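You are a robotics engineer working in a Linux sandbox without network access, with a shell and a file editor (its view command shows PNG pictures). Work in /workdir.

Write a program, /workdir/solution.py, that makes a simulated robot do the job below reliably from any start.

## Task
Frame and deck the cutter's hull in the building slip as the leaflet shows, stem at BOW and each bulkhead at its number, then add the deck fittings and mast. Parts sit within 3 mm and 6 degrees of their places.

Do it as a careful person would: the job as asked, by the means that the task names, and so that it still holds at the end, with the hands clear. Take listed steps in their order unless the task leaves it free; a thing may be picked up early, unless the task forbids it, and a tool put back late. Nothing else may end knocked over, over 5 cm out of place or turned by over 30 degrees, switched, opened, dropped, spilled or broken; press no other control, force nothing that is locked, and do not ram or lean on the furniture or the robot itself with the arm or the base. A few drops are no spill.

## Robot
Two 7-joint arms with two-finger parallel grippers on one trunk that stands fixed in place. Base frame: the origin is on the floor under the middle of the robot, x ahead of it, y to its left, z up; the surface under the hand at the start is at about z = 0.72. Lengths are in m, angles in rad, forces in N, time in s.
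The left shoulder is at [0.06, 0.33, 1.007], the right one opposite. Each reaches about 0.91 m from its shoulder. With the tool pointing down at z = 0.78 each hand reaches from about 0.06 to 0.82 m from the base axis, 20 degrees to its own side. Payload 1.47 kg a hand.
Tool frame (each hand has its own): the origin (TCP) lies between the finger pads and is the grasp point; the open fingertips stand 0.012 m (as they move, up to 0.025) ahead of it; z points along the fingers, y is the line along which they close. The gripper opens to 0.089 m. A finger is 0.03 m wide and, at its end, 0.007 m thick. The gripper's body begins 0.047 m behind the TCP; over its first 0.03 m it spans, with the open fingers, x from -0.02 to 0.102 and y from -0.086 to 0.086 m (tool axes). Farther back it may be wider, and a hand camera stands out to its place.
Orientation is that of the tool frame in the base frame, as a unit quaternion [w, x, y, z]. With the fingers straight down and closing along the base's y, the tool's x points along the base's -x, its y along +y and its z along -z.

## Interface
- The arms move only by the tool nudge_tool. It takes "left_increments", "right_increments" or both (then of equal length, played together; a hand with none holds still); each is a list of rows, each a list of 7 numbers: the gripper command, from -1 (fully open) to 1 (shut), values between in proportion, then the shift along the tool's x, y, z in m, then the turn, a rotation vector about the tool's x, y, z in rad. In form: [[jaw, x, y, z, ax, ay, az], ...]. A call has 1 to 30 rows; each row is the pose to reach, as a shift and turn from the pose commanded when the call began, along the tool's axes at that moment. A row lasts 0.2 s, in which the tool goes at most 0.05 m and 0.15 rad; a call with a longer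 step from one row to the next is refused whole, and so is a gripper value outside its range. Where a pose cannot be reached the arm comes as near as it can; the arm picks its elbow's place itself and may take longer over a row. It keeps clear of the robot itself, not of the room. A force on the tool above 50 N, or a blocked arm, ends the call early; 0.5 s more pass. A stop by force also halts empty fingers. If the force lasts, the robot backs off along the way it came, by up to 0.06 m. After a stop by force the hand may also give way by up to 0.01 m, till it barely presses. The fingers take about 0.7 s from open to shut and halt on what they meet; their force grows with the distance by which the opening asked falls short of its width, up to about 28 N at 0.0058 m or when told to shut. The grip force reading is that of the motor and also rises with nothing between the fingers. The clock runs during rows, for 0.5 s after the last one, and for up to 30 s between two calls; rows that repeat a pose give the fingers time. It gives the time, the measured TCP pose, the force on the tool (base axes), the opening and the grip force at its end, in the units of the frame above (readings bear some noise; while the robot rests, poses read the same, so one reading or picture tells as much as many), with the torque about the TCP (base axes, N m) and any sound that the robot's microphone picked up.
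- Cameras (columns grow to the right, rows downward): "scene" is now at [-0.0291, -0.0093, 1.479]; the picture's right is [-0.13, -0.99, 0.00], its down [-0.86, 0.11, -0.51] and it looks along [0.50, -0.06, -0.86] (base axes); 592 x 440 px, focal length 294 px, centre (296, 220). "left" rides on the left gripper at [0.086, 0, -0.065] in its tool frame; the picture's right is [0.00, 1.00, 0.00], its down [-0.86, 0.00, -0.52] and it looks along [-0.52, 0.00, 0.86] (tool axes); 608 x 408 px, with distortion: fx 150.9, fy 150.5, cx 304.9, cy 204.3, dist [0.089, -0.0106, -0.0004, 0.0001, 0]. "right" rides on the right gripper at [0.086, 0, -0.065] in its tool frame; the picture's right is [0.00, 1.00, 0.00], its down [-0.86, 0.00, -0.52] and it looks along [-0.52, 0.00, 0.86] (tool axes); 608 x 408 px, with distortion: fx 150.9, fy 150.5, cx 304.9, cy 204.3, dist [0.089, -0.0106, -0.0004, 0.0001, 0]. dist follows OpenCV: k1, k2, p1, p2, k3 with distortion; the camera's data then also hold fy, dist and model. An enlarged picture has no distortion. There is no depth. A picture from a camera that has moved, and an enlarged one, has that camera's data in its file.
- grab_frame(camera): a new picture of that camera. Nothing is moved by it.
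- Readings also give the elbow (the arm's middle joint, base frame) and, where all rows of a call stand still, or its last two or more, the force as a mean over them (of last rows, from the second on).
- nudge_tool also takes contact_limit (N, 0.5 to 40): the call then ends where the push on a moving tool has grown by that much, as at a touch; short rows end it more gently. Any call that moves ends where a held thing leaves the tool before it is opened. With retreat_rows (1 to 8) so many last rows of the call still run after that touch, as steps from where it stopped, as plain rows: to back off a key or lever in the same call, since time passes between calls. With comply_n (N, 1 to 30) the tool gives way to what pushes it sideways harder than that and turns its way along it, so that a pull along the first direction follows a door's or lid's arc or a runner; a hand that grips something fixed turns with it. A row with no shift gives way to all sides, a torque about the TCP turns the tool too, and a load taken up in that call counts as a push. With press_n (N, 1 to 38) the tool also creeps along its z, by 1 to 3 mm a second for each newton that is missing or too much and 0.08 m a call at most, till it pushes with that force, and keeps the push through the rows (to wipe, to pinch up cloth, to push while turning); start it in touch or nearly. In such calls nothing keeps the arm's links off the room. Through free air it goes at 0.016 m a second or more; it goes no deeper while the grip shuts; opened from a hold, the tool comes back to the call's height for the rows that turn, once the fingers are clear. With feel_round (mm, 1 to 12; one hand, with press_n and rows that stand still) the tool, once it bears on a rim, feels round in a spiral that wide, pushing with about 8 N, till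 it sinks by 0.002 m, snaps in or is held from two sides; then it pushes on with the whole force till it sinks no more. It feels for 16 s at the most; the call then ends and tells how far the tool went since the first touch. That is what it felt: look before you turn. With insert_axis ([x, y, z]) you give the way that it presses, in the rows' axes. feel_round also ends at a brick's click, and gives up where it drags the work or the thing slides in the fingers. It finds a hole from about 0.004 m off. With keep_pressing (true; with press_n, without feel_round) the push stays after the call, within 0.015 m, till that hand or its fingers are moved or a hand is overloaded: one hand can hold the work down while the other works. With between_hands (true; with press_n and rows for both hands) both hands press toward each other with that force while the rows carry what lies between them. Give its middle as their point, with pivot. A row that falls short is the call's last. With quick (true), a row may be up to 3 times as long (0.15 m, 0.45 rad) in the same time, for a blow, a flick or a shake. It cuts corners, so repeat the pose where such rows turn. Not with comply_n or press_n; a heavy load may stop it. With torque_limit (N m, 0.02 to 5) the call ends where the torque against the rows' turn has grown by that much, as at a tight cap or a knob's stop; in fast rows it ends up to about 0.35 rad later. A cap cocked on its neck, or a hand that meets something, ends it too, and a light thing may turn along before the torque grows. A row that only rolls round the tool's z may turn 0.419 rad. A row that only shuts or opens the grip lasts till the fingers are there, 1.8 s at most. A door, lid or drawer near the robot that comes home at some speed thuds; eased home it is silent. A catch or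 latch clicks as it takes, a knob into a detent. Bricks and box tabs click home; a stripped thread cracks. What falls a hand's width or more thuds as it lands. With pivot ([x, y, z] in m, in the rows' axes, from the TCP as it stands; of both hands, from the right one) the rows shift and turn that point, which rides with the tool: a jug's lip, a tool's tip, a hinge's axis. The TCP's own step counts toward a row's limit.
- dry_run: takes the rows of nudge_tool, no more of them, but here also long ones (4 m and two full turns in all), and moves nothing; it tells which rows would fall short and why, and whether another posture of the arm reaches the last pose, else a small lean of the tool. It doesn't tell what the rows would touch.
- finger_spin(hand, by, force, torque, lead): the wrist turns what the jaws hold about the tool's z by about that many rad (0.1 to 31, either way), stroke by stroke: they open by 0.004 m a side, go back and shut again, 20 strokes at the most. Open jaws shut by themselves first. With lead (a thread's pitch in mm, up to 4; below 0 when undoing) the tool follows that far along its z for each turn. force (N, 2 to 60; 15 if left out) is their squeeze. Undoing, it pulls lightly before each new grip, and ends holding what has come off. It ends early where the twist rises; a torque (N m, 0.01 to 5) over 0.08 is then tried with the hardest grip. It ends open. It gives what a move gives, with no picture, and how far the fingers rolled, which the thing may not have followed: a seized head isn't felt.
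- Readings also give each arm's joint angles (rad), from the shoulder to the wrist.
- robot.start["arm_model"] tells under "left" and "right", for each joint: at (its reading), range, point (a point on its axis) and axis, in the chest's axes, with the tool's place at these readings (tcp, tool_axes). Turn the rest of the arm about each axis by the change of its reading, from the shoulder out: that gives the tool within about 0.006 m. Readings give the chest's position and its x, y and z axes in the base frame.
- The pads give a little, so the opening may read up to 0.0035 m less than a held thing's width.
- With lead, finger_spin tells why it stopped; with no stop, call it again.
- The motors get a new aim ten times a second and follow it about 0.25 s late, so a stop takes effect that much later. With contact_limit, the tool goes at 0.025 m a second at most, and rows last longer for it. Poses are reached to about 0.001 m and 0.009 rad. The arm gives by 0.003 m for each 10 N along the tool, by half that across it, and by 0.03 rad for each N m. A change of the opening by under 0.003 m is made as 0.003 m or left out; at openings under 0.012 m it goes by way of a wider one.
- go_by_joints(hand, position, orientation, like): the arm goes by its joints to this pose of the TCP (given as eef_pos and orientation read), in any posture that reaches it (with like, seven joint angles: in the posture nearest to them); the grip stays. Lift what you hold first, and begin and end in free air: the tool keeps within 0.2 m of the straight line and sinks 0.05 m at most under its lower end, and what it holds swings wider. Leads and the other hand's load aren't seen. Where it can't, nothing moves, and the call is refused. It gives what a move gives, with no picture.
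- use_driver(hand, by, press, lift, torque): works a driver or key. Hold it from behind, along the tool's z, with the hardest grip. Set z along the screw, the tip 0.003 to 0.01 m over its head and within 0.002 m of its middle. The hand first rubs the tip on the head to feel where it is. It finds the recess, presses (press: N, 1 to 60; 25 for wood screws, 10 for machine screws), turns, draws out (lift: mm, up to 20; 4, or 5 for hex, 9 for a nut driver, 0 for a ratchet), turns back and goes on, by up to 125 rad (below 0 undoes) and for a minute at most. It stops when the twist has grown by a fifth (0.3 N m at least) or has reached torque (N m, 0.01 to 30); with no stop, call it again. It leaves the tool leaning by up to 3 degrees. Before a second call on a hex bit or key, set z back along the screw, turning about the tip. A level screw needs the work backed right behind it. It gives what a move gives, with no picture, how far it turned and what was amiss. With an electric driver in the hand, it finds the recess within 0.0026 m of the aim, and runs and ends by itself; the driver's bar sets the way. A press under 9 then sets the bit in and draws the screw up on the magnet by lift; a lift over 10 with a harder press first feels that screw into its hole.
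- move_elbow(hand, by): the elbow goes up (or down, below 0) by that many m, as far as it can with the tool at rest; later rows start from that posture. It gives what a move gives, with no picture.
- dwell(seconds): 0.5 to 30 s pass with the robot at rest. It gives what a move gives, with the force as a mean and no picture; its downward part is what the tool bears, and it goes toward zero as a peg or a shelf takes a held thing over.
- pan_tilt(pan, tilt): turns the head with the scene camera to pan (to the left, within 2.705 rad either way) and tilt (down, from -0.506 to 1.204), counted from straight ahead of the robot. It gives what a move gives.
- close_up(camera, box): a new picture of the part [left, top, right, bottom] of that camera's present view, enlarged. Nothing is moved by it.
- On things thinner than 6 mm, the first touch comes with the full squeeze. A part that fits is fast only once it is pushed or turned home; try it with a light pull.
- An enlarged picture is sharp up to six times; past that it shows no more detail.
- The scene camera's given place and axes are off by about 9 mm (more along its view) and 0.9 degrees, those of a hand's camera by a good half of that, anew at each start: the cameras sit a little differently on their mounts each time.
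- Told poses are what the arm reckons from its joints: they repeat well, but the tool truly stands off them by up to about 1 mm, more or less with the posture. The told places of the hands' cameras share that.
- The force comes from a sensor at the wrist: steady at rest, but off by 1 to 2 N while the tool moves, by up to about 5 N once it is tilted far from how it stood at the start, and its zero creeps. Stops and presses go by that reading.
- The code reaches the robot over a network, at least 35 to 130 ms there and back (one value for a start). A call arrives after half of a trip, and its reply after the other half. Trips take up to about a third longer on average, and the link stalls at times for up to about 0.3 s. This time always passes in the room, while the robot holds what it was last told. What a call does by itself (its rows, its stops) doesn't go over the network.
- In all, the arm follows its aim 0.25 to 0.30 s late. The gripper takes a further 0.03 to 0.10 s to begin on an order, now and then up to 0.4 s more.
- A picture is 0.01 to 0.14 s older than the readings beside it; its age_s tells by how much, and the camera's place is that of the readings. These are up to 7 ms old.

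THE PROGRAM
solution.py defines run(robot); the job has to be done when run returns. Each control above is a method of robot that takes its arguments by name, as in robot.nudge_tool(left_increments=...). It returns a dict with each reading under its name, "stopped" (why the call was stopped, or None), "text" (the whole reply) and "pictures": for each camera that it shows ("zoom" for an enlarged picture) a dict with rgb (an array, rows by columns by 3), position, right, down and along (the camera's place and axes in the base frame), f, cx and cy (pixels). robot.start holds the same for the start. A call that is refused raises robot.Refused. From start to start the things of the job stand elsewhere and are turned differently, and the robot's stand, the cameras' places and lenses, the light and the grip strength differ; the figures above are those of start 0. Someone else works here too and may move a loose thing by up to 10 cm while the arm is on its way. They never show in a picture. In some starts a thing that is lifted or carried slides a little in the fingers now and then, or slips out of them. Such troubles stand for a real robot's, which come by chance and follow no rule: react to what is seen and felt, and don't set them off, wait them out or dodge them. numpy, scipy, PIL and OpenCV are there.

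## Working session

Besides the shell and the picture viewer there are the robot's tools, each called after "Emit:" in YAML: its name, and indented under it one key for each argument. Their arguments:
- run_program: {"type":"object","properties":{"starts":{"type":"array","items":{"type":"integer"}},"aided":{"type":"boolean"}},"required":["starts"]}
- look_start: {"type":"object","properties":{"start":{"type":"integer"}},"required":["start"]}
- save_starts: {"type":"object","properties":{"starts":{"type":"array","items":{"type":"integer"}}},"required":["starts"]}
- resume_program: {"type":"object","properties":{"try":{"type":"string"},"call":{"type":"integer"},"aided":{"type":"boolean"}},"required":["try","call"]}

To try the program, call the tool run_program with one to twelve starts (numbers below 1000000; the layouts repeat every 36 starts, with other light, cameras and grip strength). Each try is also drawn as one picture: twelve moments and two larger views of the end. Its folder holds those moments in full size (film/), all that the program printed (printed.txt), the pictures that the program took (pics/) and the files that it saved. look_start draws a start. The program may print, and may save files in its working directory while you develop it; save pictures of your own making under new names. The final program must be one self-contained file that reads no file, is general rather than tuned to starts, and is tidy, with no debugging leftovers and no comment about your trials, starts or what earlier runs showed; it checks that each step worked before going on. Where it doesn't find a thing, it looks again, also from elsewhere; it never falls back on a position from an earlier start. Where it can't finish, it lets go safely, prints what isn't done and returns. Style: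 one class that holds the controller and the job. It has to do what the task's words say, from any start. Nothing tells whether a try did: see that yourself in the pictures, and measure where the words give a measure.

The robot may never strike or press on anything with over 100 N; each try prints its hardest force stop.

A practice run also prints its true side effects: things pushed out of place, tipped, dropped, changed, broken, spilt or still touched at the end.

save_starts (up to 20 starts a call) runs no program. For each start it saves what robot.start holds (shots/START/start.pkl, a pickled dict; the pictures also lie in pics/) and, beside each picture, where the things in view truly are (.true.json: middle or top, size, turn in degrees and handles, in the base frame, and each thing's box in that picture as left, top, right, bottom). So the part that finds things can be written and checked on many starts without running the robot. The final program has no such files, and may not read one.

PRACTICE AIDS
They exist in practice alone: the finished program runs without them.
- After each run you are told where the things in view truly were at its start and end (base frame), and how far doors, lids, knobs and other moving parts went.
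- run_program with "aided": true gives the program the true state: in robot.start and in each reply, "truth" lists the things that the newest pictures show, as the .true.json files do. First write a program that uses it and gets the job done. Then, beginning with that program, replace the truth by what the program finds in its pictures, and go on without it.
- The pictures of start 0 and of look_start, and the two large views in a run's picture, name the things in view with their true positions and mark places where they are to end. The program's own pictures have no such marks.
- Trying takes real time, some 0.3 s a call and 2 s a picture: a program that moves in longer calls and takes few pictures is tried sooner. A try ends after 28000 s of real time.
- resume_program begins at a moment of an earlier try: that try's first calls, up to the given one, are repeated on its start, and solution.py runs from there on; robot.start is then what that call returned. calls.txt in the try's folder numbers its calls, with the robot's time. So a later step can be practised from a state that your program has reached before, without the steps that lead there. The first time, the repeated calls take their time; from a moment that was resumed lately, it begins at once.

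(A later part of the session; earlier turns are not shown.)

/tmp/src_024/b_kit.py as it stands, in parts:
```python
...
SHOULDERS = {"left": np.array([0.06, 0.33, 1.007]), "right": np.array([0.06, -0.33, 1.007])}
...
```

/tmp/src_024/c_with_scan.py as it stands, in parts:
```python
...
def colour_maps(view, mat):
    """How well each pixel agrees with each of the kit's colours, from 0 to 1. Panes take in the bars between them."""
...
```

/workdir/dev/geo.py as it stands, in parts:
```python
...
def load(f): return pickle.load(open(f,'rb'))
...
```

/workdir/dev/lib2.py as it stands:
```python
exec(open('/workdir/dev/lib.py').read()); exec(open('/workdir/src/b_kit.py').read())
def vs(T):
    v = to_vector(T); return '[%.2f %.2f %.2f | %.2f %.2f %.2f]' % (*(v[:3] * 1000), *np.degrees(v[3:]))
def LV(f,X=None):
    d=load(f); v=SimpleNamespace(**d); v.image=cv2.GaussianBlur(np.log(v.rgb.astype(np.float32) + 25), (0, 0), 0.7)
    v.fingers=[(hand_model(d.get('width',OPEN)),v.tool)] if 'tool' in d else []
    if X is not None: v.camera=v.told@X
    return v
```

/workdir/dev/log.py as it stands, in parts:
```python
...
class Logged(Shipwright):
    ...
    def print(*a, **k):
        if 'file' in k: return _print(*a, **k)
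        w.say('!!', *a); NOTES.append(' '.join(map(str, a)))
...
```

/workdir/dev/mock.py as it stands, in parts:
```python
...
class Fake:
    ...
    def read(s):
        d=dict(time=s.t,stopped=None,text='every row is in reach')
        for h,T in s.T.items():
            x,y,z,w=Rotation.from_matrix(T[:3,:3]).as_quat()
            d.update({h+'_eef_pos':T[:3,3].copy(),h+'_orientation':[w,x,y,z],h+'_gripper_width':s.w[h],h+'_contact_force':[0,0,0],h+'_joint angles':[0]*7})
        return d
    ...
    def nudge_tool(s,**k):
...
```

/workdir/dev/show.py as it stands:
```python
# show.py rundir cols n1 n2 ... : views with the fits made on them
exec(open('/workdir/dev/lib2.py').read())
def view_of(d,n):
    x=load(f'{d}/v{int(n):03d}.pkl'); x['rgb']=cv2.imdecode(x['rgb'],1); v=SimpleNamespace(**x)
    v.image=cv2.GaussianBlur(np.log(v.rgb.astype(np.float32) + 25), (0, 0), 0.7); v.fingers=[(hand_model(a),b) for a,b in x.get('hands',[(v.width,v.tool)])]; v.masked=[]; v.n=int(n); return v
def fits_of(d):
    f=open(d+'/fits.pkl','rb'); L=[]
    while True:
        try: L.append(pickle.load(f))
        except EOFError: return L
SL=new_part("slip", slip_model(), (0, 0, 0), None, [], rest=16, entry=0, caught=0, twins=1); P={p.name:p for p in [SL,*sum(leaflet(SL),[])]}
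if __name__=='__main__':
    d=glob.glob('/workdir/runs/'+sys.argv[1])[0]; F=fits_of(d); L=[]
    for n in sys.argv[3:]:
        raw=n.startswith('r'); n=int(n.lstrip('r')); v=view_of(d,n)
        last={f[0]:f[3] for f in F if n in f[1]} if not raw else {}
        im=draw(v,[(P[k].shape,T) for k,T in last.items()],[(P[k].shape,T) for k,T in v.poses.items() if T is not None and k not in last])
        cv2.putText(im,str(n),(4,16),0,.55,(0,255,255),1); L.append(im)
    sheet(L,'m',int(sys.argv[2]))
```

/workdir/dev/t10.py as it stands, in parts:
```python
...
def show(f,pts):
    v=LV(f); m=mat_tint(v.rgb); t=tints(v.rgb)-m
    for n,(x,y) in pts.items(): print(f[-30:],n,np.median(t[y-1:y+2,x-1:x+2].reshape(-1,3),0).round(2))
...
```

```bash
cd /workdir; grep -nE "skylight|SHORT|!!" runs/024_start5/log.txt | cut -c1-260 | head -40
```

```text
32: 136  299.7 make_out skylight v[34, 35, 36] [237.98 -121.16 733.42 | 2.07 1.61 78.23] tilt 2 sh 0.52/0.51 n 865 col 0.41 cpu 11
33: 136  299.7    fit skylight v[34, 35, 36] d [0.00 -0.01 0.00 | -0.02 -0.00 0.00] sh 0.52/0.52 n 865 sd 0.06 0.07 0.06 0.27 0.26 0.13
34: 145  327.9 make_out skylight v[37, 38, 39] [212.16 -315.01 745.56 | 154.96 30.83 71.86] tilt 131 sh 0.20/0.11 n 175 col 0.52 cpu 10
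35: 145  327.9    fit skylight v[37, 38, 39] d [1.46 -0.33 -0.26 | 0.99 0.01 0.38] sh 0.21/0.13 n 171 sd 0.19 0.05 0.07 0.24 0.25 0.25
36: 154  353.9 make_out skylight v[40, 41, 42] [267.33 -245.54 841.11 | -91.74 96.52 -45.90] tilt 126 sh 0.51/0.70 n 227 col 0.49 cpu 11
37: 154  353.9    fit skylight v[40, 41, 42] d [-1.09 -2.64 -0.97 | -0.00 0.11 -1.71] sh 0.52/0.69 n 205 sd 0.05 0.05 0.02 0.06 0.06 0.15
38: 165  382.9 make_out skylight v[43, 44, 45] [241.12 -312.06 776.73 | 158.79 19.18 66.66] tilt 134 sh 0.17/0.10 n 376 col 0.50 cpu 11
39: 165  382.9    fit skylight v[43, 44, 45] d [1.97 -4.52 -0.19 | 0.12 -0.16 -0.41] sh 0.16/0.09 n 406 sd 0.14 0.06 0.04 0.18 0.13 0.23
40: 201  443.5 make_out skylight v[46, 47, 48, 49, 50, 51, 52, 53] [584.80 -192.78 814.39 | -21.17 -145.37 103.91] tilt 109 sh 0.17/0.10 n 276 col 0.42 cpu 17
41: 240  510.0 make_out skylight v[54, 55, 56, 57, 58, 59, 60, 61] [584.93 -66.07 802.98 | 72.85 -3.38 10.06] tilt 73 sh 0.19/0.13 n 334 col 0.34 cpu 18
345: 971 1676.7 !! Setback: the grating is not where it was.
368:1036 1801.3 ===== skylight [ 1.1 -1.2 -0.9  2.3 -0.8  1.8  0.4] [-0.9 -0.4  1.   2.4  0.4  1.  -0.1]
369:1073 1850.1 make_out skylight v[204, 205, 206, 207, 208, 209, 210, 211] [586.27 -203.81 797.43 | -11.78 106.94 136.69] tilt 76 sh 0.19/0.02 n 288 col 0.32 cpu 12
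370:1119 1919.5 make_out skylight v[212, 213, 214, 215, 216, 217, 218, 219] [585.14 35.06 810.50 | 114.40 -10.61 2.74] tilt 115 sh 0.18/0.13 n 289 col 0.36 cpu 15
371:1119 1919.5 !! Setback: the skylight was not found.
372:1119 1919.5 ===== skylight [ 0.7 -0.8 -0.8  2.3 -0.5  1.5  0.1] [-1.1 -1.3  0.5  2.6  0.5  1.8 -0.9]
373:1156 1982.2 make_out skylight v[220, 221, 222, 223, 224, 225, 226, 227] [583.77 5.09 809.09 | -87.96 -2.34 -13.44] tilt 88 sh 0.14/0.16 n 325 col 0.42 cpu 17
374:1176 2025.1    SHORT left [0.41 -48.88 0.50 | -0.11 0.23 1.15] [250.29 -141.48 1029.00 | 180.00 0.00 0.00] [1.41, -0.056, -0.255, 1.925, -0.017, 1.267, 1.14] []
375:1180 2028.8    SHORT left [0.71 -48.98 -31.50 | -0.11 0.23 1.15] [250.29 -141.48 1029.00 | 180.00 0.00 0.00] [1.395, -0.059, -0.239, 1.838, -0.017, 1.358, 1.14] []
376:1182 2031.3    SHORT left [0.38 0.18 -44.80 | -0.00 0.00 0.00] [251.00 -92.50 1060.00 | 179.88 -1.80 0.36] [1.382, -0.047, -0.229, 1.698, -0.014, 1.485, 1.136] []
377:1185 2039.7    SHORT left [7.91 -41.98 -31.00 | 0.11 -0.00 3.78] [250.29 -141.48 1029.00 | 180.00 0.00 0.00] [-0.473, -0.33, 1.414, 1.785, 0.328, 1.419, 0.815] []
378:1185 2039.7 !! Setback: the left hand cannot get where it should.
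401:1240 2120.7 ===== skylight [-0.4 -0.5 -0.   2.3 -0.   1.3 -0.4] [-0.2  0.2  0.9  2.  -0.6  1.4 -0.7]
402:1278 2172.1 make_out skylight v[239, 240, 241, 242, 243, 244, 245, 246] [586.93 -437.81 781.71 | -75.64 -78.95 -81.08] tilt 96 sh 0.14/0.07 n 243 col 0.35 cpu 11
403:1316 2231.2 make_out skylight v[247, 248, 249, 250, 251, 252, 253, 254] [594.40 -542.10 750.32 | 64.16 -7.57 6.77] tilt 65 sh 0.18/0.16 n 431 col 0.29 cpu 10
404:1316 2231.2 !! Setback: the skylight was not found.
405:1316 2231.2 ===== skylight [-0.3 -0.5 -0.1  2.3 -0.   1.3 -0.4] [-0.9 -1.2  0.4  2.6  0.4  1.7 -0.7]
406:1351 2286.6 make_out skylight v[255, 256, 257, 258, 259, 260, 261, 262] [589.26 -194.44 778.74 | -12.38 98.47 143.25] tilt 69 sh 0.18/0.02 n 357 col 0.33 cpu 11
407:1387 2343.9 make_out skylight v[263, 264, 265, 266, 267, 268, 269, 270] [588.07 23.02 784.59 | -11.36 98.30 143.00] tilt 69 sh 0.20/0.12 n 359 col 0.29 cpu 11
408:1387 2343.9 !! Setback: the skylight was not found.
409:1387 2343.9 ===== skylight [-0.3 -0.5 -0.1  2.3 -0.1  1.3 -0.4] [-1.2 -1.3  0.5  2.6  0.5  1.8 -1. ]
410:1404 2377.9    SHORT left [-0.09 -18.58 0.10 | -0.11 0.23 0.34] [250.29 -141.48 1029.00 | 180.00 0.00 0.00] [0.082, 0.087, 1.134, 1.817, -0.086, 1.285, 1.23] []
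411:1406 2381.2    SHORT left [0.24 -0.13 15.10 | -0.00 0.00 0.00] [250.20 -122.90 1060.00 | 179.88 -0.54 0.36] [0.745, 0.04, 0.438, 1.775, -0.021, 1.328, 1.18] []
412:1409 2383.8    SHORT left [0.31 -17.88 -16.40 | -0.11 0.23 0.34] [250.29 -141.48 1029.00 | 180.00 0.00 0.00] [0.747, 0.044, 0.438, 1.77, -0.021, 1.33, 1.182] []
413:1411 2386.4    SHORT left [0.16 0.03 -15.50 | -0.00 -0.00 0.11] [250.60 -123.60 1060.00 | 179.88 -0.54 0.36] [0.747, 0.047, 0.44, 1.679, -0.023, 1.415, 1.182] []
414:1414 2394.7    SHORT left [3.61 -18.68 -31.10 | -0.11 -0.00 1.83] [250.29 -141.48 1029.00 | 180.00 0.00 0.00] [-0.646, -0.314, 1.618, 1.712, 0.319, 1.421, 0.894] []
415:1414 2394.7 !! Setback: the left hand cannot get where it should.
416:1414 2394.7 ===== skylight [-0.6 -0.3  1.6  1.7  0.3  1.4  0.9] [-1.5 -0.8  0.8  2.3  0.6  1.5 -1. ]
417:1429 2413.0    SHORT left [-0.89 -16.38 0.20 | 0.11 -0.11 0.57] [250.29 -141.48 1029.00 | 180.00 0.00 0.00] [0.22, 0.087, 0.993, 1.805, -0.075, 1.292, 1.222] []
418:1431 2415.3    SHORT left [0.06 0.06 31.20 | 0.00 -0.00 -0.00] [249.40 -125.10 1060.00 | -179.88 0.90 0.18] [0.22, 0.087, 0.993, 1.805, -0.075, 1.292, 1.222] []
```

```bash
cd /workdir && awk '/===== mast/{f=1} f' runs/024_start9/log.txt | cut -c1-220 | head -32
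```

```text
1143 2016.5 ===== mast [-0.3 -0.5 -0.1  2.3 -0.   1.3 -0.4] [-0.1  0.4  0.9  1.9 -0.4  1.1 -0.6]
1145 2016.5 PLAN mast right [-0.00 0.00 162.79 | 166.30 68.88 0.00] leans 0 0 cpu 2.2
1151 2028.3    fit mast v[213, 214] d [0.22 -0.78 -0.98 | -0.09 0.06 1.68] sh 0.90/0.91 n 246 sd 0.05 0.08 0.08 0.04 0.02 2.42
1154 2034.5    creep left 0.42 F [-0.4  0.6 -0.3] w 24.7
1155 2035.8    seized mast right w 8.4 F [-0.3  0.5 -0.2]
1156 2038.1    creep left 0.43 F [-0.1  0.2 -0.5] w 8.4
1157 2040.4    STOP right stopped in row 8 (right hand): the held thing left the tool; the commanded  F [-0.2  0.2 -0.1] w 0.0
1157 2040.4    TEXT ['heard: thud']
1157 2040.4 !! Setback: the mast slipped from the fingers.
1157 2040.4 ===== mast [-0.3 -0.5 -0.1  2.3 -0.   1.3 -0.4] [-0.4 -0.2  0.7  2.   0.1  1.3 -0.2]
1166 2055.6 make_out mast v[215, 216, 217] [501.97 -219.51 735.99 | -39.63 -111.72 -116.37] tilt 90 sh 0.88/0.85 n 344 col 0.96 cpu 7
1175 2078.6 make_out mast v[218, 219, 220] [502.36 -219.44 734.75 | -31.58 -118.23 -121.54] tilt 90 sh 0.94/0.94 n 346 col 0.99 cpu 6
1175 2078.6    fit mast v[218, 219, 220] d [-0.00 0.10 -0.02 | 0.02 0.01 -1.17] sh 0.93/0.93 n 348 sd 0.06 0.33 0.07 0.16 0.03 2.66
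1175 2078.6 found mast [502.39 -219.46 734.84 | -62.26 73.69 62.08]
1175 2078.6 !! Setback: there is no way to take the mast.
1175 2078.6 ===== mast [-0.3 -0.5 -0.1  2.3 -0.   1.3 -0.4] [-0.7  0.4  1.1  2.1 -0.4  0.9 -0.9]
1177 2093.9 !! Setback: there is no way to take the mast.
1177 2093.9 ===== mast [-0.3 -0.5 -0.1  2.3 -0.   1.3 -0.4] [-1.2 -0.7  0.6  2.3  0.4  1.4 -0.8]
1177 2093.9 !! Setback: there is no way to take the mast.
1177 2093.9 ===== mast [-0.3 -0.5 -0.1  2.3 -0.   1.3 -0.4] [-1.2 -0.7  0.6  2.3  0.4  1.4 -0.8]
1177 2093.9 !! Setback: there is no way to take the mast.
1177 2093.9 ===== mast [-0.3 -0.5 -0.1  2.3 -0.   1.3 -0.4] [-1.2 -0.7  0.6  2.3  0.4  1.4 -0.8]
1177 2093.9 !! Setback: there is no way to take the mast.
1177 2093.9 ===== mast [-0.3 -0.5 -0.1  2.3 -0.   1.3 -0.4] [-1.2 -0.7  0.6  2.3  0.4  1.4 -0.8]
1177 2093.9 !! Setback: there is no way to take the mast.
1177 2093.9 ===== mast [-0.3 -0.5 -0.1  2.3 -0.   1.3 -0.4] [-1.2 -0.7  0.6  2.3  0.4  1.4 -0.8]
1177 2093.9 !! Setback: there is no way to take the mast.
1177 2093.9 !! Stopped: a part could not be fitted. Not fitted: ['mast']
```

```bash
cd /workdir && grep -nE "skylight|SHORT|!!" runs/024_start35/log.txt | cut -c1-170 | head -24; python3 dev/show.py 024_start5 3 34 35 36 r34 r35 r36
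```

```text
32: 137  301.4 make_out skylight v[34, 35, 36] [188.20 113.39 831.89 | 88.52 -77.78 -72.50] tilt 106 sh 0.45/0.44 n 121 col 0.69 cpu 11
33: 137  301.4    fit skylight v[34, 35, 36] d [0.98 3.45 -1.30 | -1.03 -1.10 -3.24] sh 0.46/0.45 n 121 sd 0.03 0.16 0.06 0.08 0.08 0.10
34: 147  326.7 make_out skylight v[37, 38, 39] [315.97 328.88 835.85 | -76.91 -29.46 50.81] tilt 79 sh 0.43/0.42 n 139 col 0.20 cpu 8
35: 147  326.7    fit skylight v[37, 38, 39] d [-2.87 -4.30 -1.59 | 0.08 -3.74 9.51] sh 0.36/0.30 n 77 sd 0.09 0.08 0.05 0.16 0.15 0.50
36: 160  358.7 make_out skylight v[40, 41, 42] [224.44 -275.90 753.54 | 170.65 1.26 55.80] tilt 144 sh 0.30/0.15 n 313 col 0.49 cpu 11
37: 160  358.7    fit skylight v[40, 41, 42] d [2.76 0.08 -0.88 | -0.97 -0.68 -2.61] sh 0.28/0.18 n 316 sd 0.10 0.05 0.04 0.17 0.11 0.19
38: 171  387.7 make_out skylight v[43, 44, 45] [334.66 -366.98 837.27 | -61.30 -118.68 105.05] tilt 103 sh 0.42/0.43 n 109 col 0.48 cpu 10
39: 171  387.7    fit skylight v[43, 44, 45] d [-2.14 -0.77 0.02 | -13.53 -3.92 0.64] sh 0.47/0.40 n 127 sd 0.13 0.06 0.06 0.15 0.08 0.06
40: 208  444.7 make_out skylight v[46, 47, 48, 49, 50, 51, 52, 53] [620.31 -107.02 749.07 | 52.39 59.33 71.58] tilt 73 sh 0.71/0.77 n 82 col 0.35 cpu 17
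41: 220  479.3 make_out skylight v[54, 55, 56] [626.03 -51.74 835.19 | -0.47 124.69 8.54] tilt 124 sh 0.57/0.37 n 225 col 0.40 cpu 13
42: 220  479.3    fit skylight v[54, 55, 56] d [1.79 -0.10 1.15 | 4.36 -0.24 0.39] sh 0.57/0.50 n 229 sd 0.07 0.05 0.04 0.17 0.11 0.22
43: 258  541.6 make_out skylight v[57, 58, 59, 60, 61, 62, 63, 64] [617.99 -78.07 766.34 | -97.88 14.77 -141.48] tilt 70 sh 0.72/0.90 n 59 col 0.62 cpu 16
44: 269  574.1 make_out skylight v[65, 66, 67] [638.73 -34.48 783.29 | -122.14 72.74 -75.32] tilt 121 sh 0.47/0.34 n 247 col 0.63 cpu 13
45: 269  574.1    fit skylight v[65, 66, 67] d [-0.39 -0.52 -0.06 | -1.21 2.94 0.41] sh 0.50/0.45 n 245 sd 0.08 0.11 0.05 0.14 0.18 0.28
285: 861 1497.7    SHORT left [1.98 -8.08 -134.21 | 0.08 -0.14 1.98] [274.78 -282.02 816.69 | 175.08 -41.78 0.00] [0.59, 1.028, 1.304, 1.119, -0.969, 1.595, 1.138] []
286: 863 1499.9    SHORT left [22.84 19.92 109.02 | 0.00 -0.00 -0.00] [269.95 -247.51 1060.00 | -174.23 44.77 0.18] [0.59, 1.028, 1.304, 1.119, -0.969, 1.595, 1.138] []
287: 866 1502.5    SHORT left [1.98 -8.08 -134.21 | 0.08 -0.14 1.98] [274.78 -282.02 816.69 | 175.08 -41.78 0.00] [0.59, 1.028, 1.304, 1.119, -0.969, 1.595, 1.138] []
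288: 868 1504.8    SHORT left [22.84 19.92 109.02 | 0.00 -0.00 -0.00] [269.95 -247.51 1060.00 | -174.23 44.77 0.18] [0.59, 1.028, 1.304, 1.119, -0.969, 1.595, 1.138] []
289: 871 1512.9    SHORT left [-55.81 -119.61 -243.31 | -0.25 -0.06 4.62] [274.78 -282.02 816.69 | 175.08 -41.78 0.00] [0.171, 0.349, 1.176, 1.56, -0.319, 1.445, 0.815] [
290: 871 1512.9 !! Setback: the left hand cannot get where it should.
379:1071 1803.1 ===== skylight [-0.4 -0.5 -0.   2.3 -0.   1.3 -0.4] [-0.4  0.2  1.1  2.1 -0.2  1.  -0.8]
380:1112 1854.4 make_out skylight v[200, 201, 202, 203, 204, 205, 206, 207] [616.17 -108.13 766.61 | 58.47 59.52 75.62] tilt 76 sh 0.63/0.65 n 107 col 0.63 cpu 10
381:1121 1879.0 make_out skylight v[208, 209, 210] [629.73 -29.72 759.86 | -16.29 114.68 -7.48] tilt 116 sh 0.48/0.53 n 283 col 0.52 cpu 12
382:1121 1879.0    fit skylight v[208, 209, 210] d [0.14 -0.98 0.30 | -0.47 -1.38 1.71] sh 0.50/0.49 n 319 sd 0.24 0.14 0.06 0.18 0.13 0.25
```

View /workdir/pics/m.png

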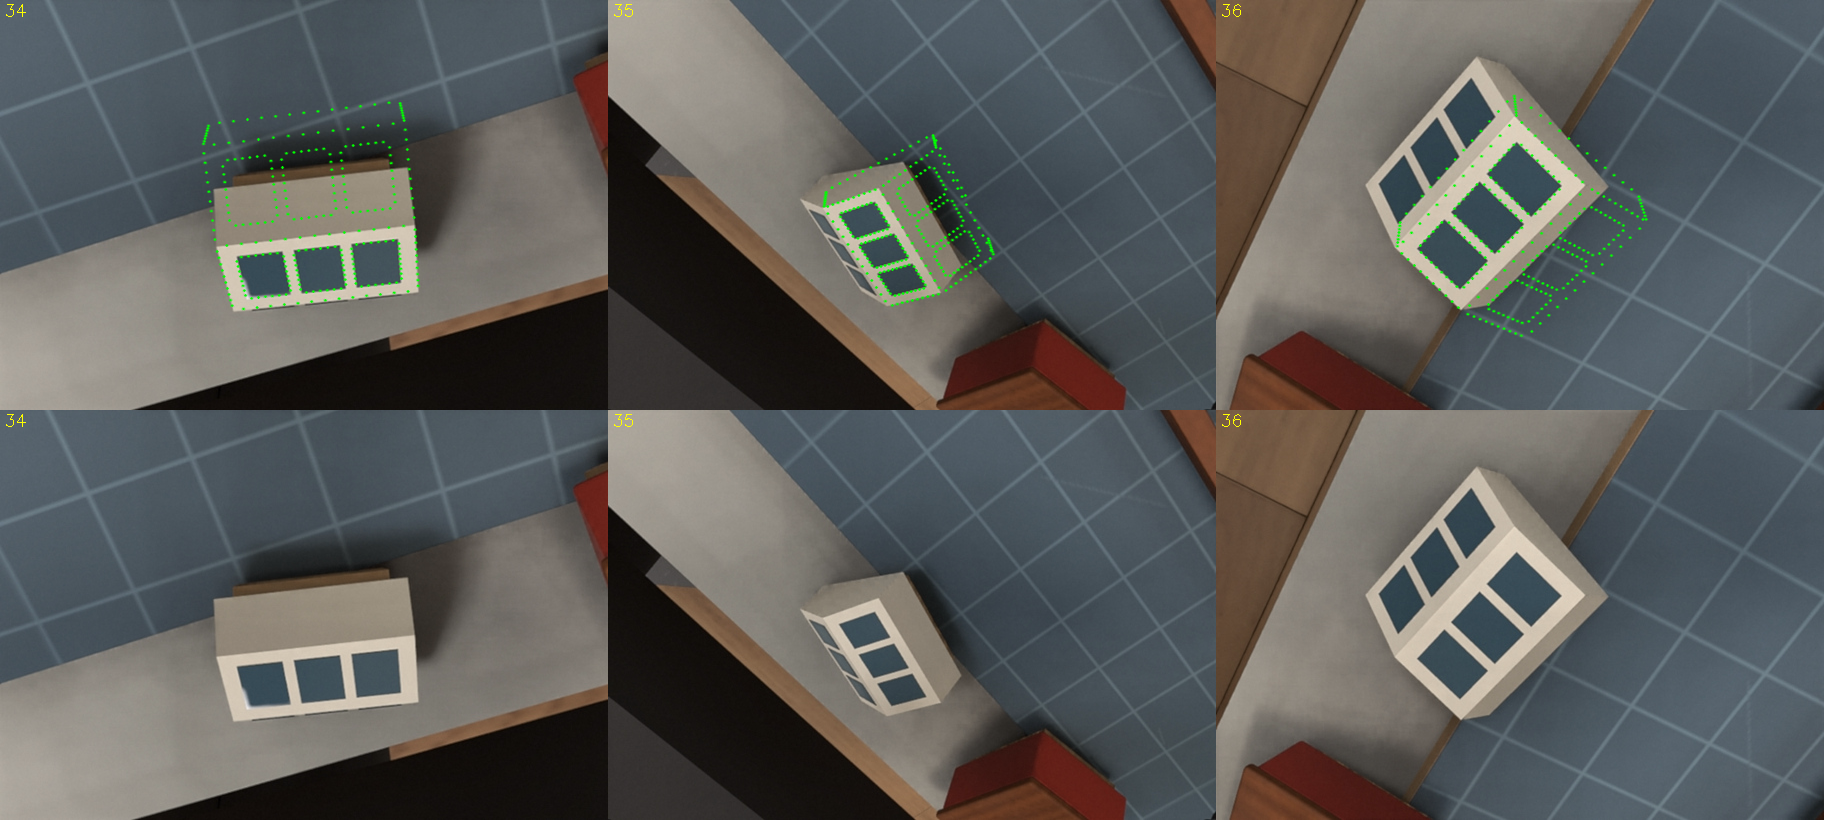

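```bash
cd /workdir && python3 dev/show.py 024_start35 3 34 35 36 && python3 - <<'E'
exec(open('/workdir/dev/show.py').read().split("if __name__")[0])
d='/workdir/runs/024_start35'; L=[]
import os
st=load(sorted(glob.glob(d+'/state*.pkl'))[0])
for n in (34,35,36):
    v=view_of(d,n); m=colour_maps(v,v.mat); L.append(np.uint8(255*np.dstack([m[0],m[1],m[2]])))
a=cv2.imread('/workdir/pics/m.png'); b=np.hstack(L); b=cv2.resize(b,(a.shape[1],a.shape[0])); cv2.imwrite('/workdir/pics/m.png',cv2.resize(np.vstack([a,b]),None,fx=.7,fy=.7))
E
```

```text
(no output)
```

View /workdir/pics/m.png

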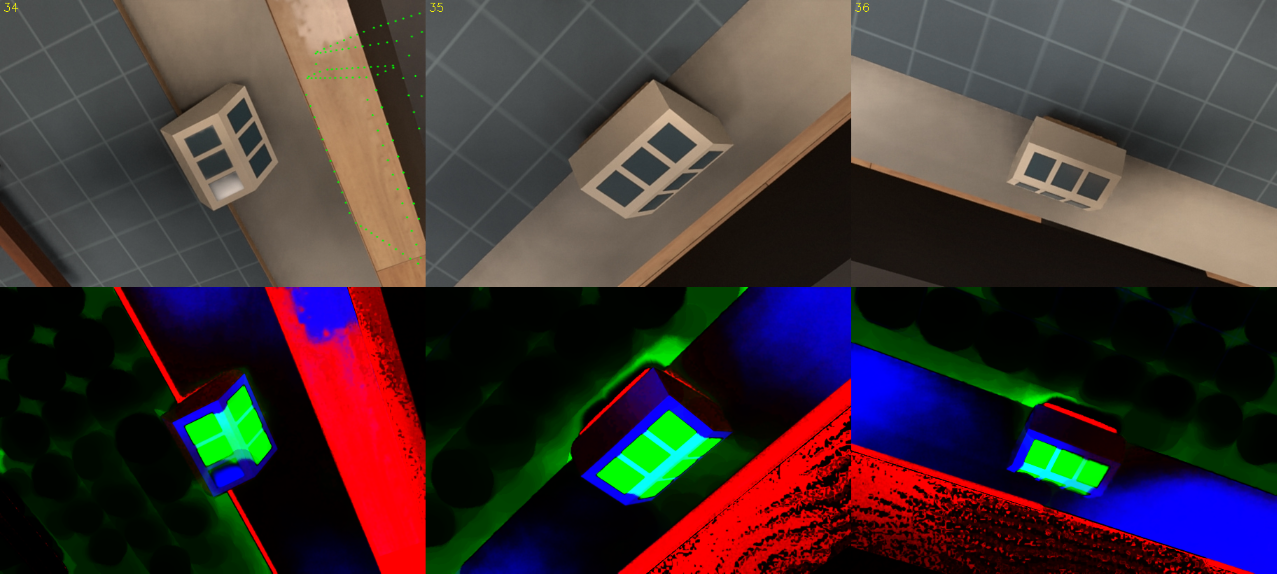

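```bash
cd /workdir && python3 dev/show.py 024_start9 2 r216 r219 && python3 - <<'E'
exec(open('/workdir/dev/show.py').read().split("if __name__")[0])
R=[]
for f in glob.glob('/workdir/runs/024_start*/v*.pkl'):
    x=load(f); h=x['hand']; T=x['tool']; c=T[0,3]-0.06-0.5*(SHOULDERS[h][1]-T[1,3])*np.sign(SHOULDERS[h][1])
    if c<0.02: R.append((round(c,3),h,(T[:3,3]*1000).round(),f.split('/')[-2:]))
for r in sorted(R,key=lambda r:r[0])[:14]: print(r)
print(len(R))
E
sed -n 278,296p runs/024_start35/log.txt | grep -v SHORT | cut -c1-170
```

```text
(-0.092, 'left', array([ 275., -283.,  819.]), ['024_start9', 'v150.pkl'])
(-0.092, 'left', array([ 274., -283.,  819.]), ['024_start9', 'v149.pkl'])
(-0.07, 'left', array([ 306., -301.,  794.]), ['024_start3', 'v158.pkl'])
(-0.07, 'left', array([ 305., -301.,  795.]), ['024_start3', 'v157.pkl'])
(-0.06, 'left', array([ 307., -285.,  819.]), ['024_start9', 'v158.pkl'])
(-0.059, 'left', array([ 308., -284.,  819.]), ['024_start9', 'v157.pkl'])
(-0.046, 'left', array([ 250., -141., 1029.]), ['024_start5', 'v242.pkl'])
(-0.046, 'left', array([ 250., -141., 1029.]), ['024_start5', 'v223.pkl'])
(-0.046, 'left', array([ 250., -142., 1028.]), ['024_start5', 'v215.pkl'])
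(-0.046, 'left', array([ 250., -142., 1029.]), ['024_start5', 'v049.pkl'])
(-0.046, 'left', array([ 250., -142., 1029.]), ['024_start5', 'v258.pkl'])
(-0.045, 'left', array([ 250., -142., 1029.]), ['024_start5', 'v250.pkl'])
(-0.045, 'left', array([ 250., -141., 1029.]), ['024_start5', 'v207.pkl'])
(-0.045, 'left', array([ 251., -142., 1029.]), ['024_start5', 'v020.pkl'])
53
 840 1462.0    fit starboard stringer v[168, 169] d [0.15 -0.23 2.06 | -0.18 -0.89 0.10] sh 0.75/0.63 n 189 sd 0.18 0.07 0.09 0.51 0.05 0.05
 843 1468.0    creep left 0.24 F [ 0.7 -0.1 -0.7] w 6.1
 857 1490.6    base keel v[170, 171] d [0.30 0.26 -0.13 | 0.03 -0.04 0.08] sh 0.90/0.89 n 1400 sd 0.08 0.25 0.14 0.22 0.08 0.03
 857 1490.6    fit starboard stringer v[170, 171] d [0.22 -0.16 -0.45 | -1.93 0.17 -0.03] sh 0.97/0.97 n 218 sd 0.19 0.06 0.17 0.59 0.10 0.04
 857 1490.6 CHECK starboard stringer True [0.00 0.00 0.00 | 0.00 0.00 0.00]
 857 1490.6 ===== aft deck [ 0.7  0.3  0.2  1.7 -0.   1.2 -0.7] [-1.6 -0.9  0.8  2.3  0.6  1.6 -1. ]
 859 1490.6 PLAN aft deck left [29.65 -32.90 20.43 | 180.00 0.00 0.00] leans 0 0 cpu 0.1
 871 1512.9 !! Setback: the left hand cannot get where it should.
 871 1512.9 ===== aft deck [ 0.2  0.3  1.2  1.6 -0.3  1.4  0.8] [-1.6 -0.9  0.8  2.3  0.6  1.6 -1. ]
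 876 1519.5 PLAN aft deck left [29.65 32.90 20.43 | 180.00 0.00 0.00] leans 0 0 cpu 0.1
 884 1534.0    fit aft deck v[172, 173] d [0.64 -0.32 -0.09 | -0.13 -0.25 -0.01] sh 0.97/0.96 n 755 sd 0.05 0.04 0.07 0.08 0.06 0.04
 887 1539.6    creep left 0.43 F [0.  0.2 0.1] w 40.3
 888 1540.8    seized aft deck left w 33.1 F [ 0.8 -0.1  0.1]
 889 1542.9    creep left 0.64 F [ 0.6 -0.2 -0.7] w 33.1
```

View /workdir/pics/m.png

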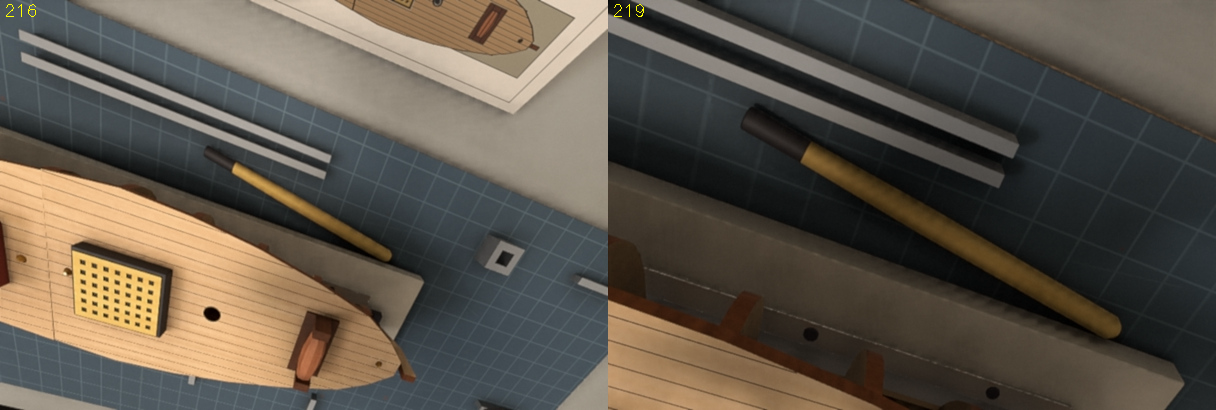

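```bash
cd /workdir && for s in 0 12 15; do echo "== $s"; grep -B5 -A8 "slipped" runs/024_start$s/log.txt | grep -E "seized|STOP|found|PLAN|slipped|creep" | cut -c1-170; done; echo; grep -B7 -A1 "did not close" runs/024_start9/log.txt | grep -vE "=====" | cut -c1-170;  grep -B6 "did not get to" runs/024_start0/log.txt | cut -c1-190; grep -B3 -A6 "grating is not" runs/024_start5/log.txt | cut -c1-170
```

```text
== 0
 206  430.1 PLAN bulkhead 1 right [-0.00 -26.00 4.63 | 127.28 127.28 0.00] leans 0 0 cpu 0.6
 219  452.1    creep left 0.52 F [ 0.  -0.1 -0.1] w 16.0
 220  453.3    seized bulkhead 1 right w 5.1 F [ 0.  -0.1 -0.3]
 221  455.2    STOP right stopped in row 7 (right hand): the held thing left the tool; the commanded  F [ 0.1 -0.3 -0.3] w 0.0
 221  455.2 !! Setback: the bulkhead 1 slipped from the fingers.
 247  506.4 found bulkhead 1 [387.91 245.04 783.35 | -0.11 -0.33 -0.28]
 251  524.9 PLAN bulkhead 1 right [-0.00 26.00 4.63 | 127.28 127.28 0.00] leans 0 0 cpu 0.9
 262  545.0    creep left 0.59 F [ 0.2 -0.4 -0.3] w 15.6
== 12
 149  304.9 PLAN keel right [10.00 -0.00 66.63 | 0.00 180.00 0.00] leans 0 0 cpu 0.1
 159  334.9    creep left 0.53 F [-0.1  0.1 -0.2] w 24.8
 160  336.4    seized keel right w 4.8 F [-0.1  0.1  0.2]
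 161  338.9    STOP right stopped in row 9 (right hand): the held thing left the tool; the commanded  F [ 0.2  0.2 -0.2] w 0.0
 161  338.9 !! Setback: the keel slipped from the fingers.
 181  382.8 found keel [598.55 -91.54 729.18 | 0.13 -0.19 -89.83]
 183  382.8 PLAN keel right [-35.00 -0.00 66.63 | 0.00 180.00 0.00] leans 0 0 cpu 0.2
 194  414.4    creep left 0.62 F [0.  0.3 0.1] w 24.8
== 15
 217  419.0    creep left 1.19 F [ 0.4 -0.2 -0.8] w 16.4
 218  420.4    seized bulkhead 1 right w 5.2 F [ 0.4  0.  -0.5]
 219  423.4    creep left 1.02 F [ 0.4 -0.1 -0.7] w 5.2
 220  425.4    STOP right stopped in row 7 (right hand): the held thing left the tool; the commanded  F [ 0.4 -0.3  0. ] w 0.0
 220  425.4 !! Setback: the bulkhead 1 slipped from the fingers.
 243  471.1 found bulkhead 1 [588.21 58.82 763.34 | 62.95 -5.86 -9.00]
 249  489.1 PLAN bulkhead 1 right [-0.00 26.00 10.63 | 127.28 127.28 0.00] leans 63 0 cpu 0.5
 261  510.7    creep left 0.98 F [ 0.2 -0.9 -1. ] w 15.6

 797 1382.9    fit starboard stringer v[147, 148] d [1.20 0.14 0.00 | -2.83 0.31 -0.04] sh 0.96/0.90 n 147 sd 0.19 0.07 0.27 0.45 0.18 0.05
 797 1382.9 CHECK starboard stringer True [0.00 0.00 0.00 | 0.00 0.00 0.00]
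 799 1382.9 PLAN aft deck left [29.65 -32.90 20.43 | 180.00 0.00 0.00] leans 1 0 cpu 0.1
 805 1394.3    fit aft deck v[149, 150] d [0.05 -0.17 -0.22 | 0.17 0.32 -0.03] sh 0.93/0.89 n 708 sd 0.05 0.04 0.07 0.14 0.07 0.04
 808 1400.7    creep left 0.58 F [-0.4  0.7  0.9] w 40.7
 811 1406.5    creep left 0.41 F [-0.4  0.7  0.5] w 39.9
 811 1406.5 !! Setback: the fingers did not close on the aft deck.
--
 836 1457.5 make_out aft deck v[154, 155, 156] [285.35 -254.67 745.87 | 9.39 -5.03 -87.60] tilt 10 sh 0.91/0.82 n 967 col 0.85 cpu 12
 836 1457.5    fit aft deck v[154, 155, 156] d [0.00 -0.00 -0.00 | -0.00 0.00 -0.00] sh 0.91/0.82 n 967 sd 0.05 0.06 0.09 0.11 0.10 0.07
 836 1457.5 found aft deck [285.35 -254.67 745.86 | 9.39 -5.03 -87.60]
 840 1476.3 PLAN aft deck left [29.65 32.90 20.43 | 180.00 0.00 0.00] leans 10 0 cpu 0.1
 850 1494.0    fit aft deck v[157, 158] d [-0.14 0.10 0.48 | 0.19 -0.16 0.09] sh 0.90/0.87 n 756 sd 0.05 0.04 0.07 0.08 0.06 0.05
 853 1500.4    creep left 0.68 F [-0.5  0.9  0.6] w 39.9
 856 1505.8    creep left 0.42 F [-1.1  0.8  0.6] w 39.9
 856 1505.8 !! Setback: the fingers did not close on the aft deck.
 964 1613.5 ===== grating [ 0.5 -0.7 -0.7  2.3 -0.4  1.4  0. ] [-1.2 -0.6  1.3  2.3  0.6  1.1 -1.8]
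 966 1613.5 PLAN grating right [0.00 0.00 26.45 | 180.00 0.00 0.00] leans 0 0 cpu 3.8
 973 1631.1    fit grating v[178, 179] d [0.20 0.61 0.53 | 0.78 -0.52 0.20] sh 0.84/0.76 n 1048 sd 0.04 0.03 0.03 0.11 0.10 0.06
 978 1637.3    SHORT right [0.45 0.35 -44.28 | -0.10 -0.04 0.14] [242.38 -418.46 761.43 | 115.84 -137.66 1.60] [-0.682, -0.782, 0.398, 3.161, 0.398, 0.749, 1.056] []
 978 1637.3    creep left 44.28 F [ 1.2 -0.5 -0.9] w 58.0
 980 1639.3    creep left 1.29 F [ 1.2 -0.5 -0.8] w 58.0
 980 1639.3 !! Setback: the fingers did not get to the grating.
 961 1661.2 ===== grating [ 1.  -1.1 -0.9  2.3 -0.8  1.7  0.4] [-1.3 -0.4  1.2  2.4  0.5  1.   1. ]
 963 1661.2 PLAN grating right [0.00 0.00 26.45 | 180.00 0.00 0.00] leans 0 0 cpu 3.6
 971 1676.7    fit grating v[188, 189] d [2.54 0.54 -0.64 | -0.93 -0.29 -0.73] sh 0.17/0.15 n 1018 sd 0.07 0.07 0.09 0.28 0.23 0.13
 971 1676.7 !! Setback: the grating is not where it was.
 971 1676.7 ===== grating [ 1.  -1.1 -0.9  2.3 -0.8  1.7  0.4] [-1.5 -0.1  0.6  2.6  0.1  0.6 -0.4]
 983 1694.2 make_out grating v[190, 191, 192] [345.64 -585.44 734.72 | -1.40 0.25 -38.13] tilt 1 sh 0.90/0.87 n 1400 col 0.96 cpu 8
 992 1718.1 make_out grating v[193, 194, 195] [345.64 -585.44 734.79 | -0.13 -0.18 -38.24] tilt 0 sh 0.90/0.92 n 1445 col 0.89 cpu 14
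 992 1718.1    fit grating v[193, 194, 195] d [-0.00 -0.00 0.00 | -0.01 0.01 0.00] sh 0.90/0.92 n 1446 sd 0.05 0.05 0.06 0.24 0.19 0.09
 992 1718.1 found grating [345.64 -585.44 734.79 | -0.14 -0.16 -38.24]
 994 1718.1 PLAN grating right [0.00 -0.00 28.64 | 127.28 -127.28 -0.00] leans 0 0 cpu 3.6
```

```bash
cd /workdir && ls runs/024_start9 | grep -v "^v[0-9]" | grep -v state | tr '\n' ' '; sed -n '806,812p;852,857p' runs/024_start9/calls.txt | cut -c1-260; awk '$1>=811 && $1<=905' runs/024_start9/log.txt | cut -c1-180 | grep -vE "base|    fit" | head -30; python3 dev/show.py 024_start9 3 149 150 r152 157 158 r160
```

```text
calls.txt film film.png fits.pkl log.txt pics printed.txt solution.py 806 1396.3 s nudge_tool
807 1397.4 s nudge_tool
808 1400.7 s nudge_tool
809 1402.2 s nudge_tool
810 1403.7 s nudge_tool
811 1406.5 s nudge_tool
812 1412.7 s nudge_tool
852 1497.1 s nudge_tool
853 1500.4 s nudge_tool
854 1501.7 s nudge_tool
855 1503.2 s nudge_tool
856 1505.8 s nudge_tool
857 1512.0 s nudge_tool
 811 1406.5    creep left 0.41 F [-0.4  0.7  0.5] w 39.9
 811 1406.5 !! Setback: the fingers did not close on the aft deck.
 811 1406.5 ===== aft deck [ 0.9  0.8  0.4  1.4 -0.4  1.  -0.2] [-0.5 -0.5  0.   2.3  0.   1.3 -0.4]
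 827 1432.7 make_out aft deck v[151, 152, 153] [285.27 -254.84 746.51 | 9.45 -5.80 -87.40] tilt 10 sh 0.95/0.91 n 597 col 0.80 cpu 8
 836 1457.5 make_out aft deck v[154, 155, 156] [285.35 -254.67 745.87 | 9.39 -5.03 -87.60] tilt 10 sh 0.91/0.82 n 967 col 0.85 cpu 12
 836 1457.5 found aft deck [285.35 -254.67 745.86 | 9.39 -5.03 -87.60]
 840 1476.3 PLAN aft deck left [29.65 32.90 20.43 | 180.00 0.00 0.00] leans 10 0 cpu 0.1
 853 1500.4    creep left 0.68 F [-0.5  0.9  0.6] w 39.9
 856 1505.8    creep left 0.42 F [-1.1  0.8  0.6] w 39.9
 856 1505.8 !! Setback: the fingers did not close on the aft deck.
 856 1505.8 ===== fore deck [ 0.9  0.9  0.6  1.3 -0.7  1.2  0. ] [-0.6 -0.5  0.2  2.3  0.1  1.3 -0.5]
 868 1527.9 make_out aft deck v[159, 160, 161] [296.28 -255.66 747.64 | -0.24 0.10 -84.06] tilt 0 sh 0.98/0.96 n 698 col 0.78 cpu 8
 878 1554.2 make_out aft deck v[162, 163, 164] [296.58 -255.44 746.26 | -0.37 0.59 -84.19] tilt 1 sh 0.92/0.82 n 1004 col 0.84 cpu 12
 878 1554.2 found aft deck [296.58 -255.44 746.27 | -0.35 0.58 -84.19]
 880 1554.2 PLAN fore deck right [-68.25 38.10 20.07 | 180.00 0.00 0.00] leans 0 0 cpu 0.1
 889 1585.0    creep left 0.74 F [ 0.4 -0.1  0. ] w 46.0
 890 1586.8    seized fore deck right w 37.6 F [0.7 0.  0. ]
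 891 1588.8    creep left 1.36 F [ 0.5 -0.1 -0.7] w 37.6
 895 1596.6    cannot reach left [305.45 45.17 1008.21 | -18.43 154.03 4.09] ease 0.136 left hand would fall short: row 8, 9, 10 (row 8: the arm would meet the other arm; short by 
```

View /workdir/pics/m.png

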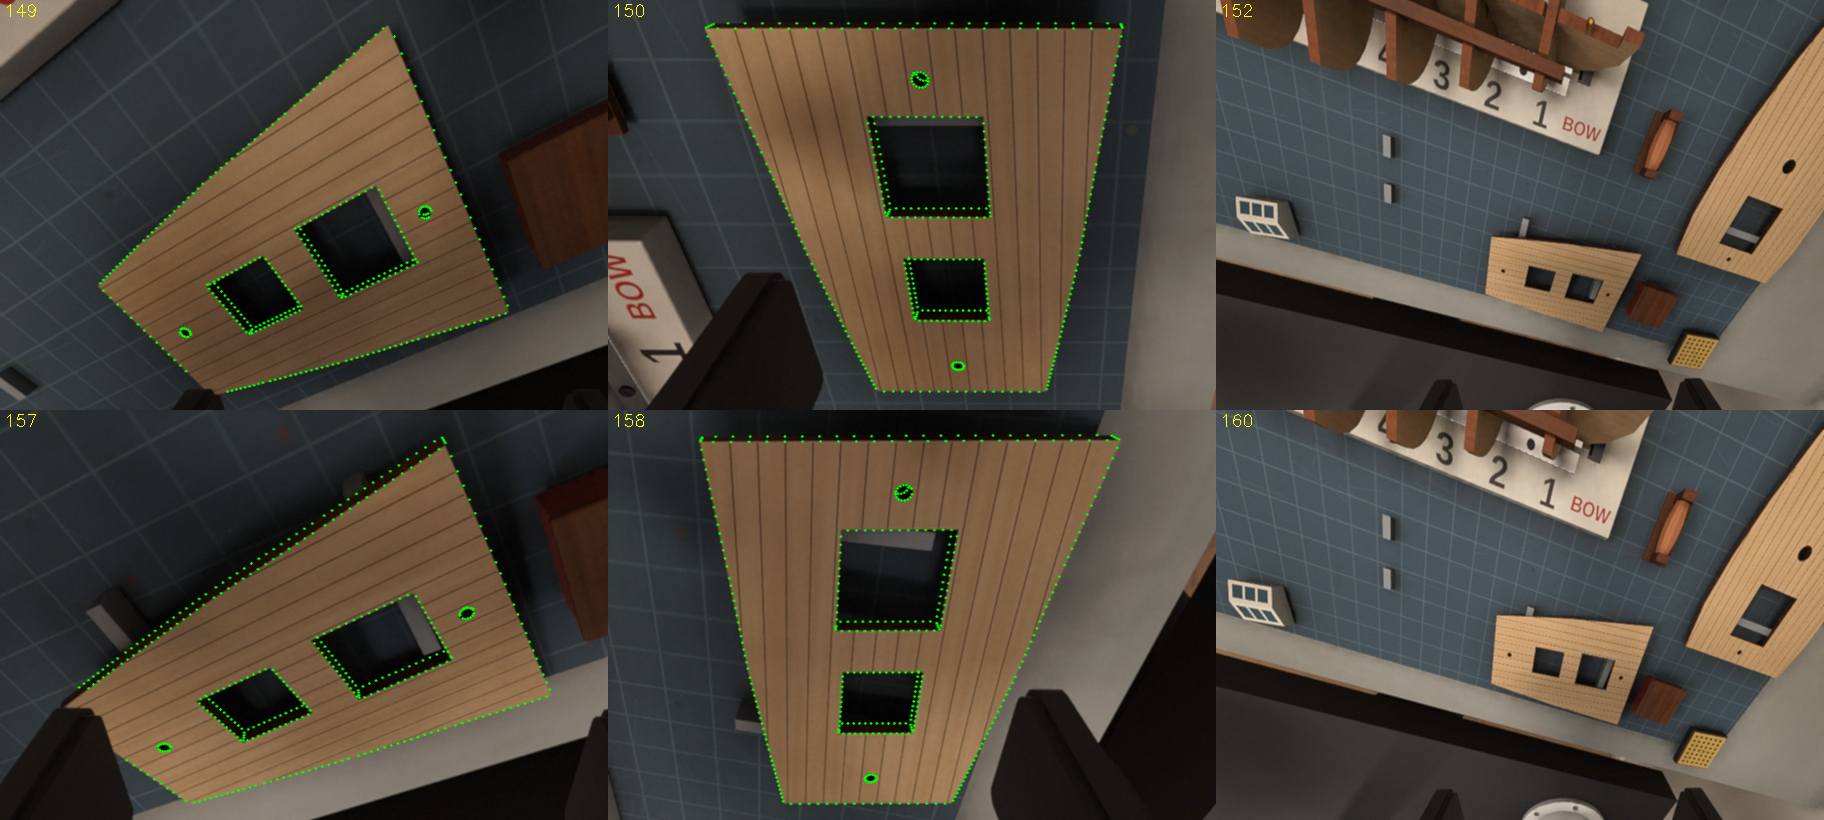

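```bash
cd /workdir && ls runs/024_start9/pics | wc -l; ls runs/024_start9/pics | sed -n '1,6p;$p' | tr '\n' ' '; cat dev/st.sh dev/e9.py; ls runs/024_start9/state*.pkl | tr '\n' ' ' | sed 's/runs.024_start9.//g'; grep -h "seized.*deck" runs/024_start*/log.txt | awk '{print $4,$6,$8}' | tr '\n' ';'
```

```text
450
000_left.json 000_left.png 000_right.json 000_right.png 000_scene.json 000_scene.png 988_zoom.png #!/bin/bash
# st.sh statefile -> dev/state.py
python3 -c "
import base64,zlib,sys
print('STATE = %r' % base64.b64encode(zlib.compress(open('$1','rb').read())).decode())" > /workdir/dev/state.py
def main(w):
    w.restore_text(STATE)
    w.prepare = lambda: None
    w.build()
state0143.pkl state0192.pkl state0236.pkl state0283.pkl state0326.pkl state0370.pkl state0427.pkl state0479.pkl state0526.pkl state0569.pkl state0616.pkl state0662.pkl state0706.pkl state0754.pkl state0797.pkl state0811.pkl state0856.pkl state0922.pkl state0964.pkl state1018.pkl state1062.pkl state1103.pkl state1143.pkl state1157.pkl state1175.pkl state1177.pkl aft right 33.3;fore right 37.6;aft right 33.2;fore right 37.6;aft right 33.1;fore right 37.6;aft right 33.1;fore right 37.6;aft right 33.1;fore right 37.7;aft right 33.3;fore right 37.7;aft right 33.7;fore right 37.6;aft right 33.3;fore right 37.4;aft left 33.1;fore right 37.6;aft right 33.3;fore right 37.8;aft right 33.1;fore right 37.5;fore right 37.6;aft right 33.4;
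```

```bash
cd /workdir && cat > solution.py <<'E'
import cv2, numpy as np
def run(robot):
    def shot(n):
        z=robot.close_up(camera='left',box=[190,150,420,305])['pictures']['zoom']['rgb']; cv2.imwrite('g%d.png'%n,z[...,::-1])
    s=robot.start; print(s['left_eef_pos'],s['left_orientation'],s['left_gripper_width'],s['left_joint angles'])
    shot(0)
    for k,o in enumerate((0.035,0.030,0.02,0)):
        s=robot.nudge_tool(left_increments=[[1-2*o/0.0887,0,0,0,0,0,0]]*2); print(o,s['left_eef_pos'],s['left_gripper_width'],s['left_finger_force'],s['left_contact_force'],s['stopped']); shot(k+1)
E
```

```text
(no output)
```

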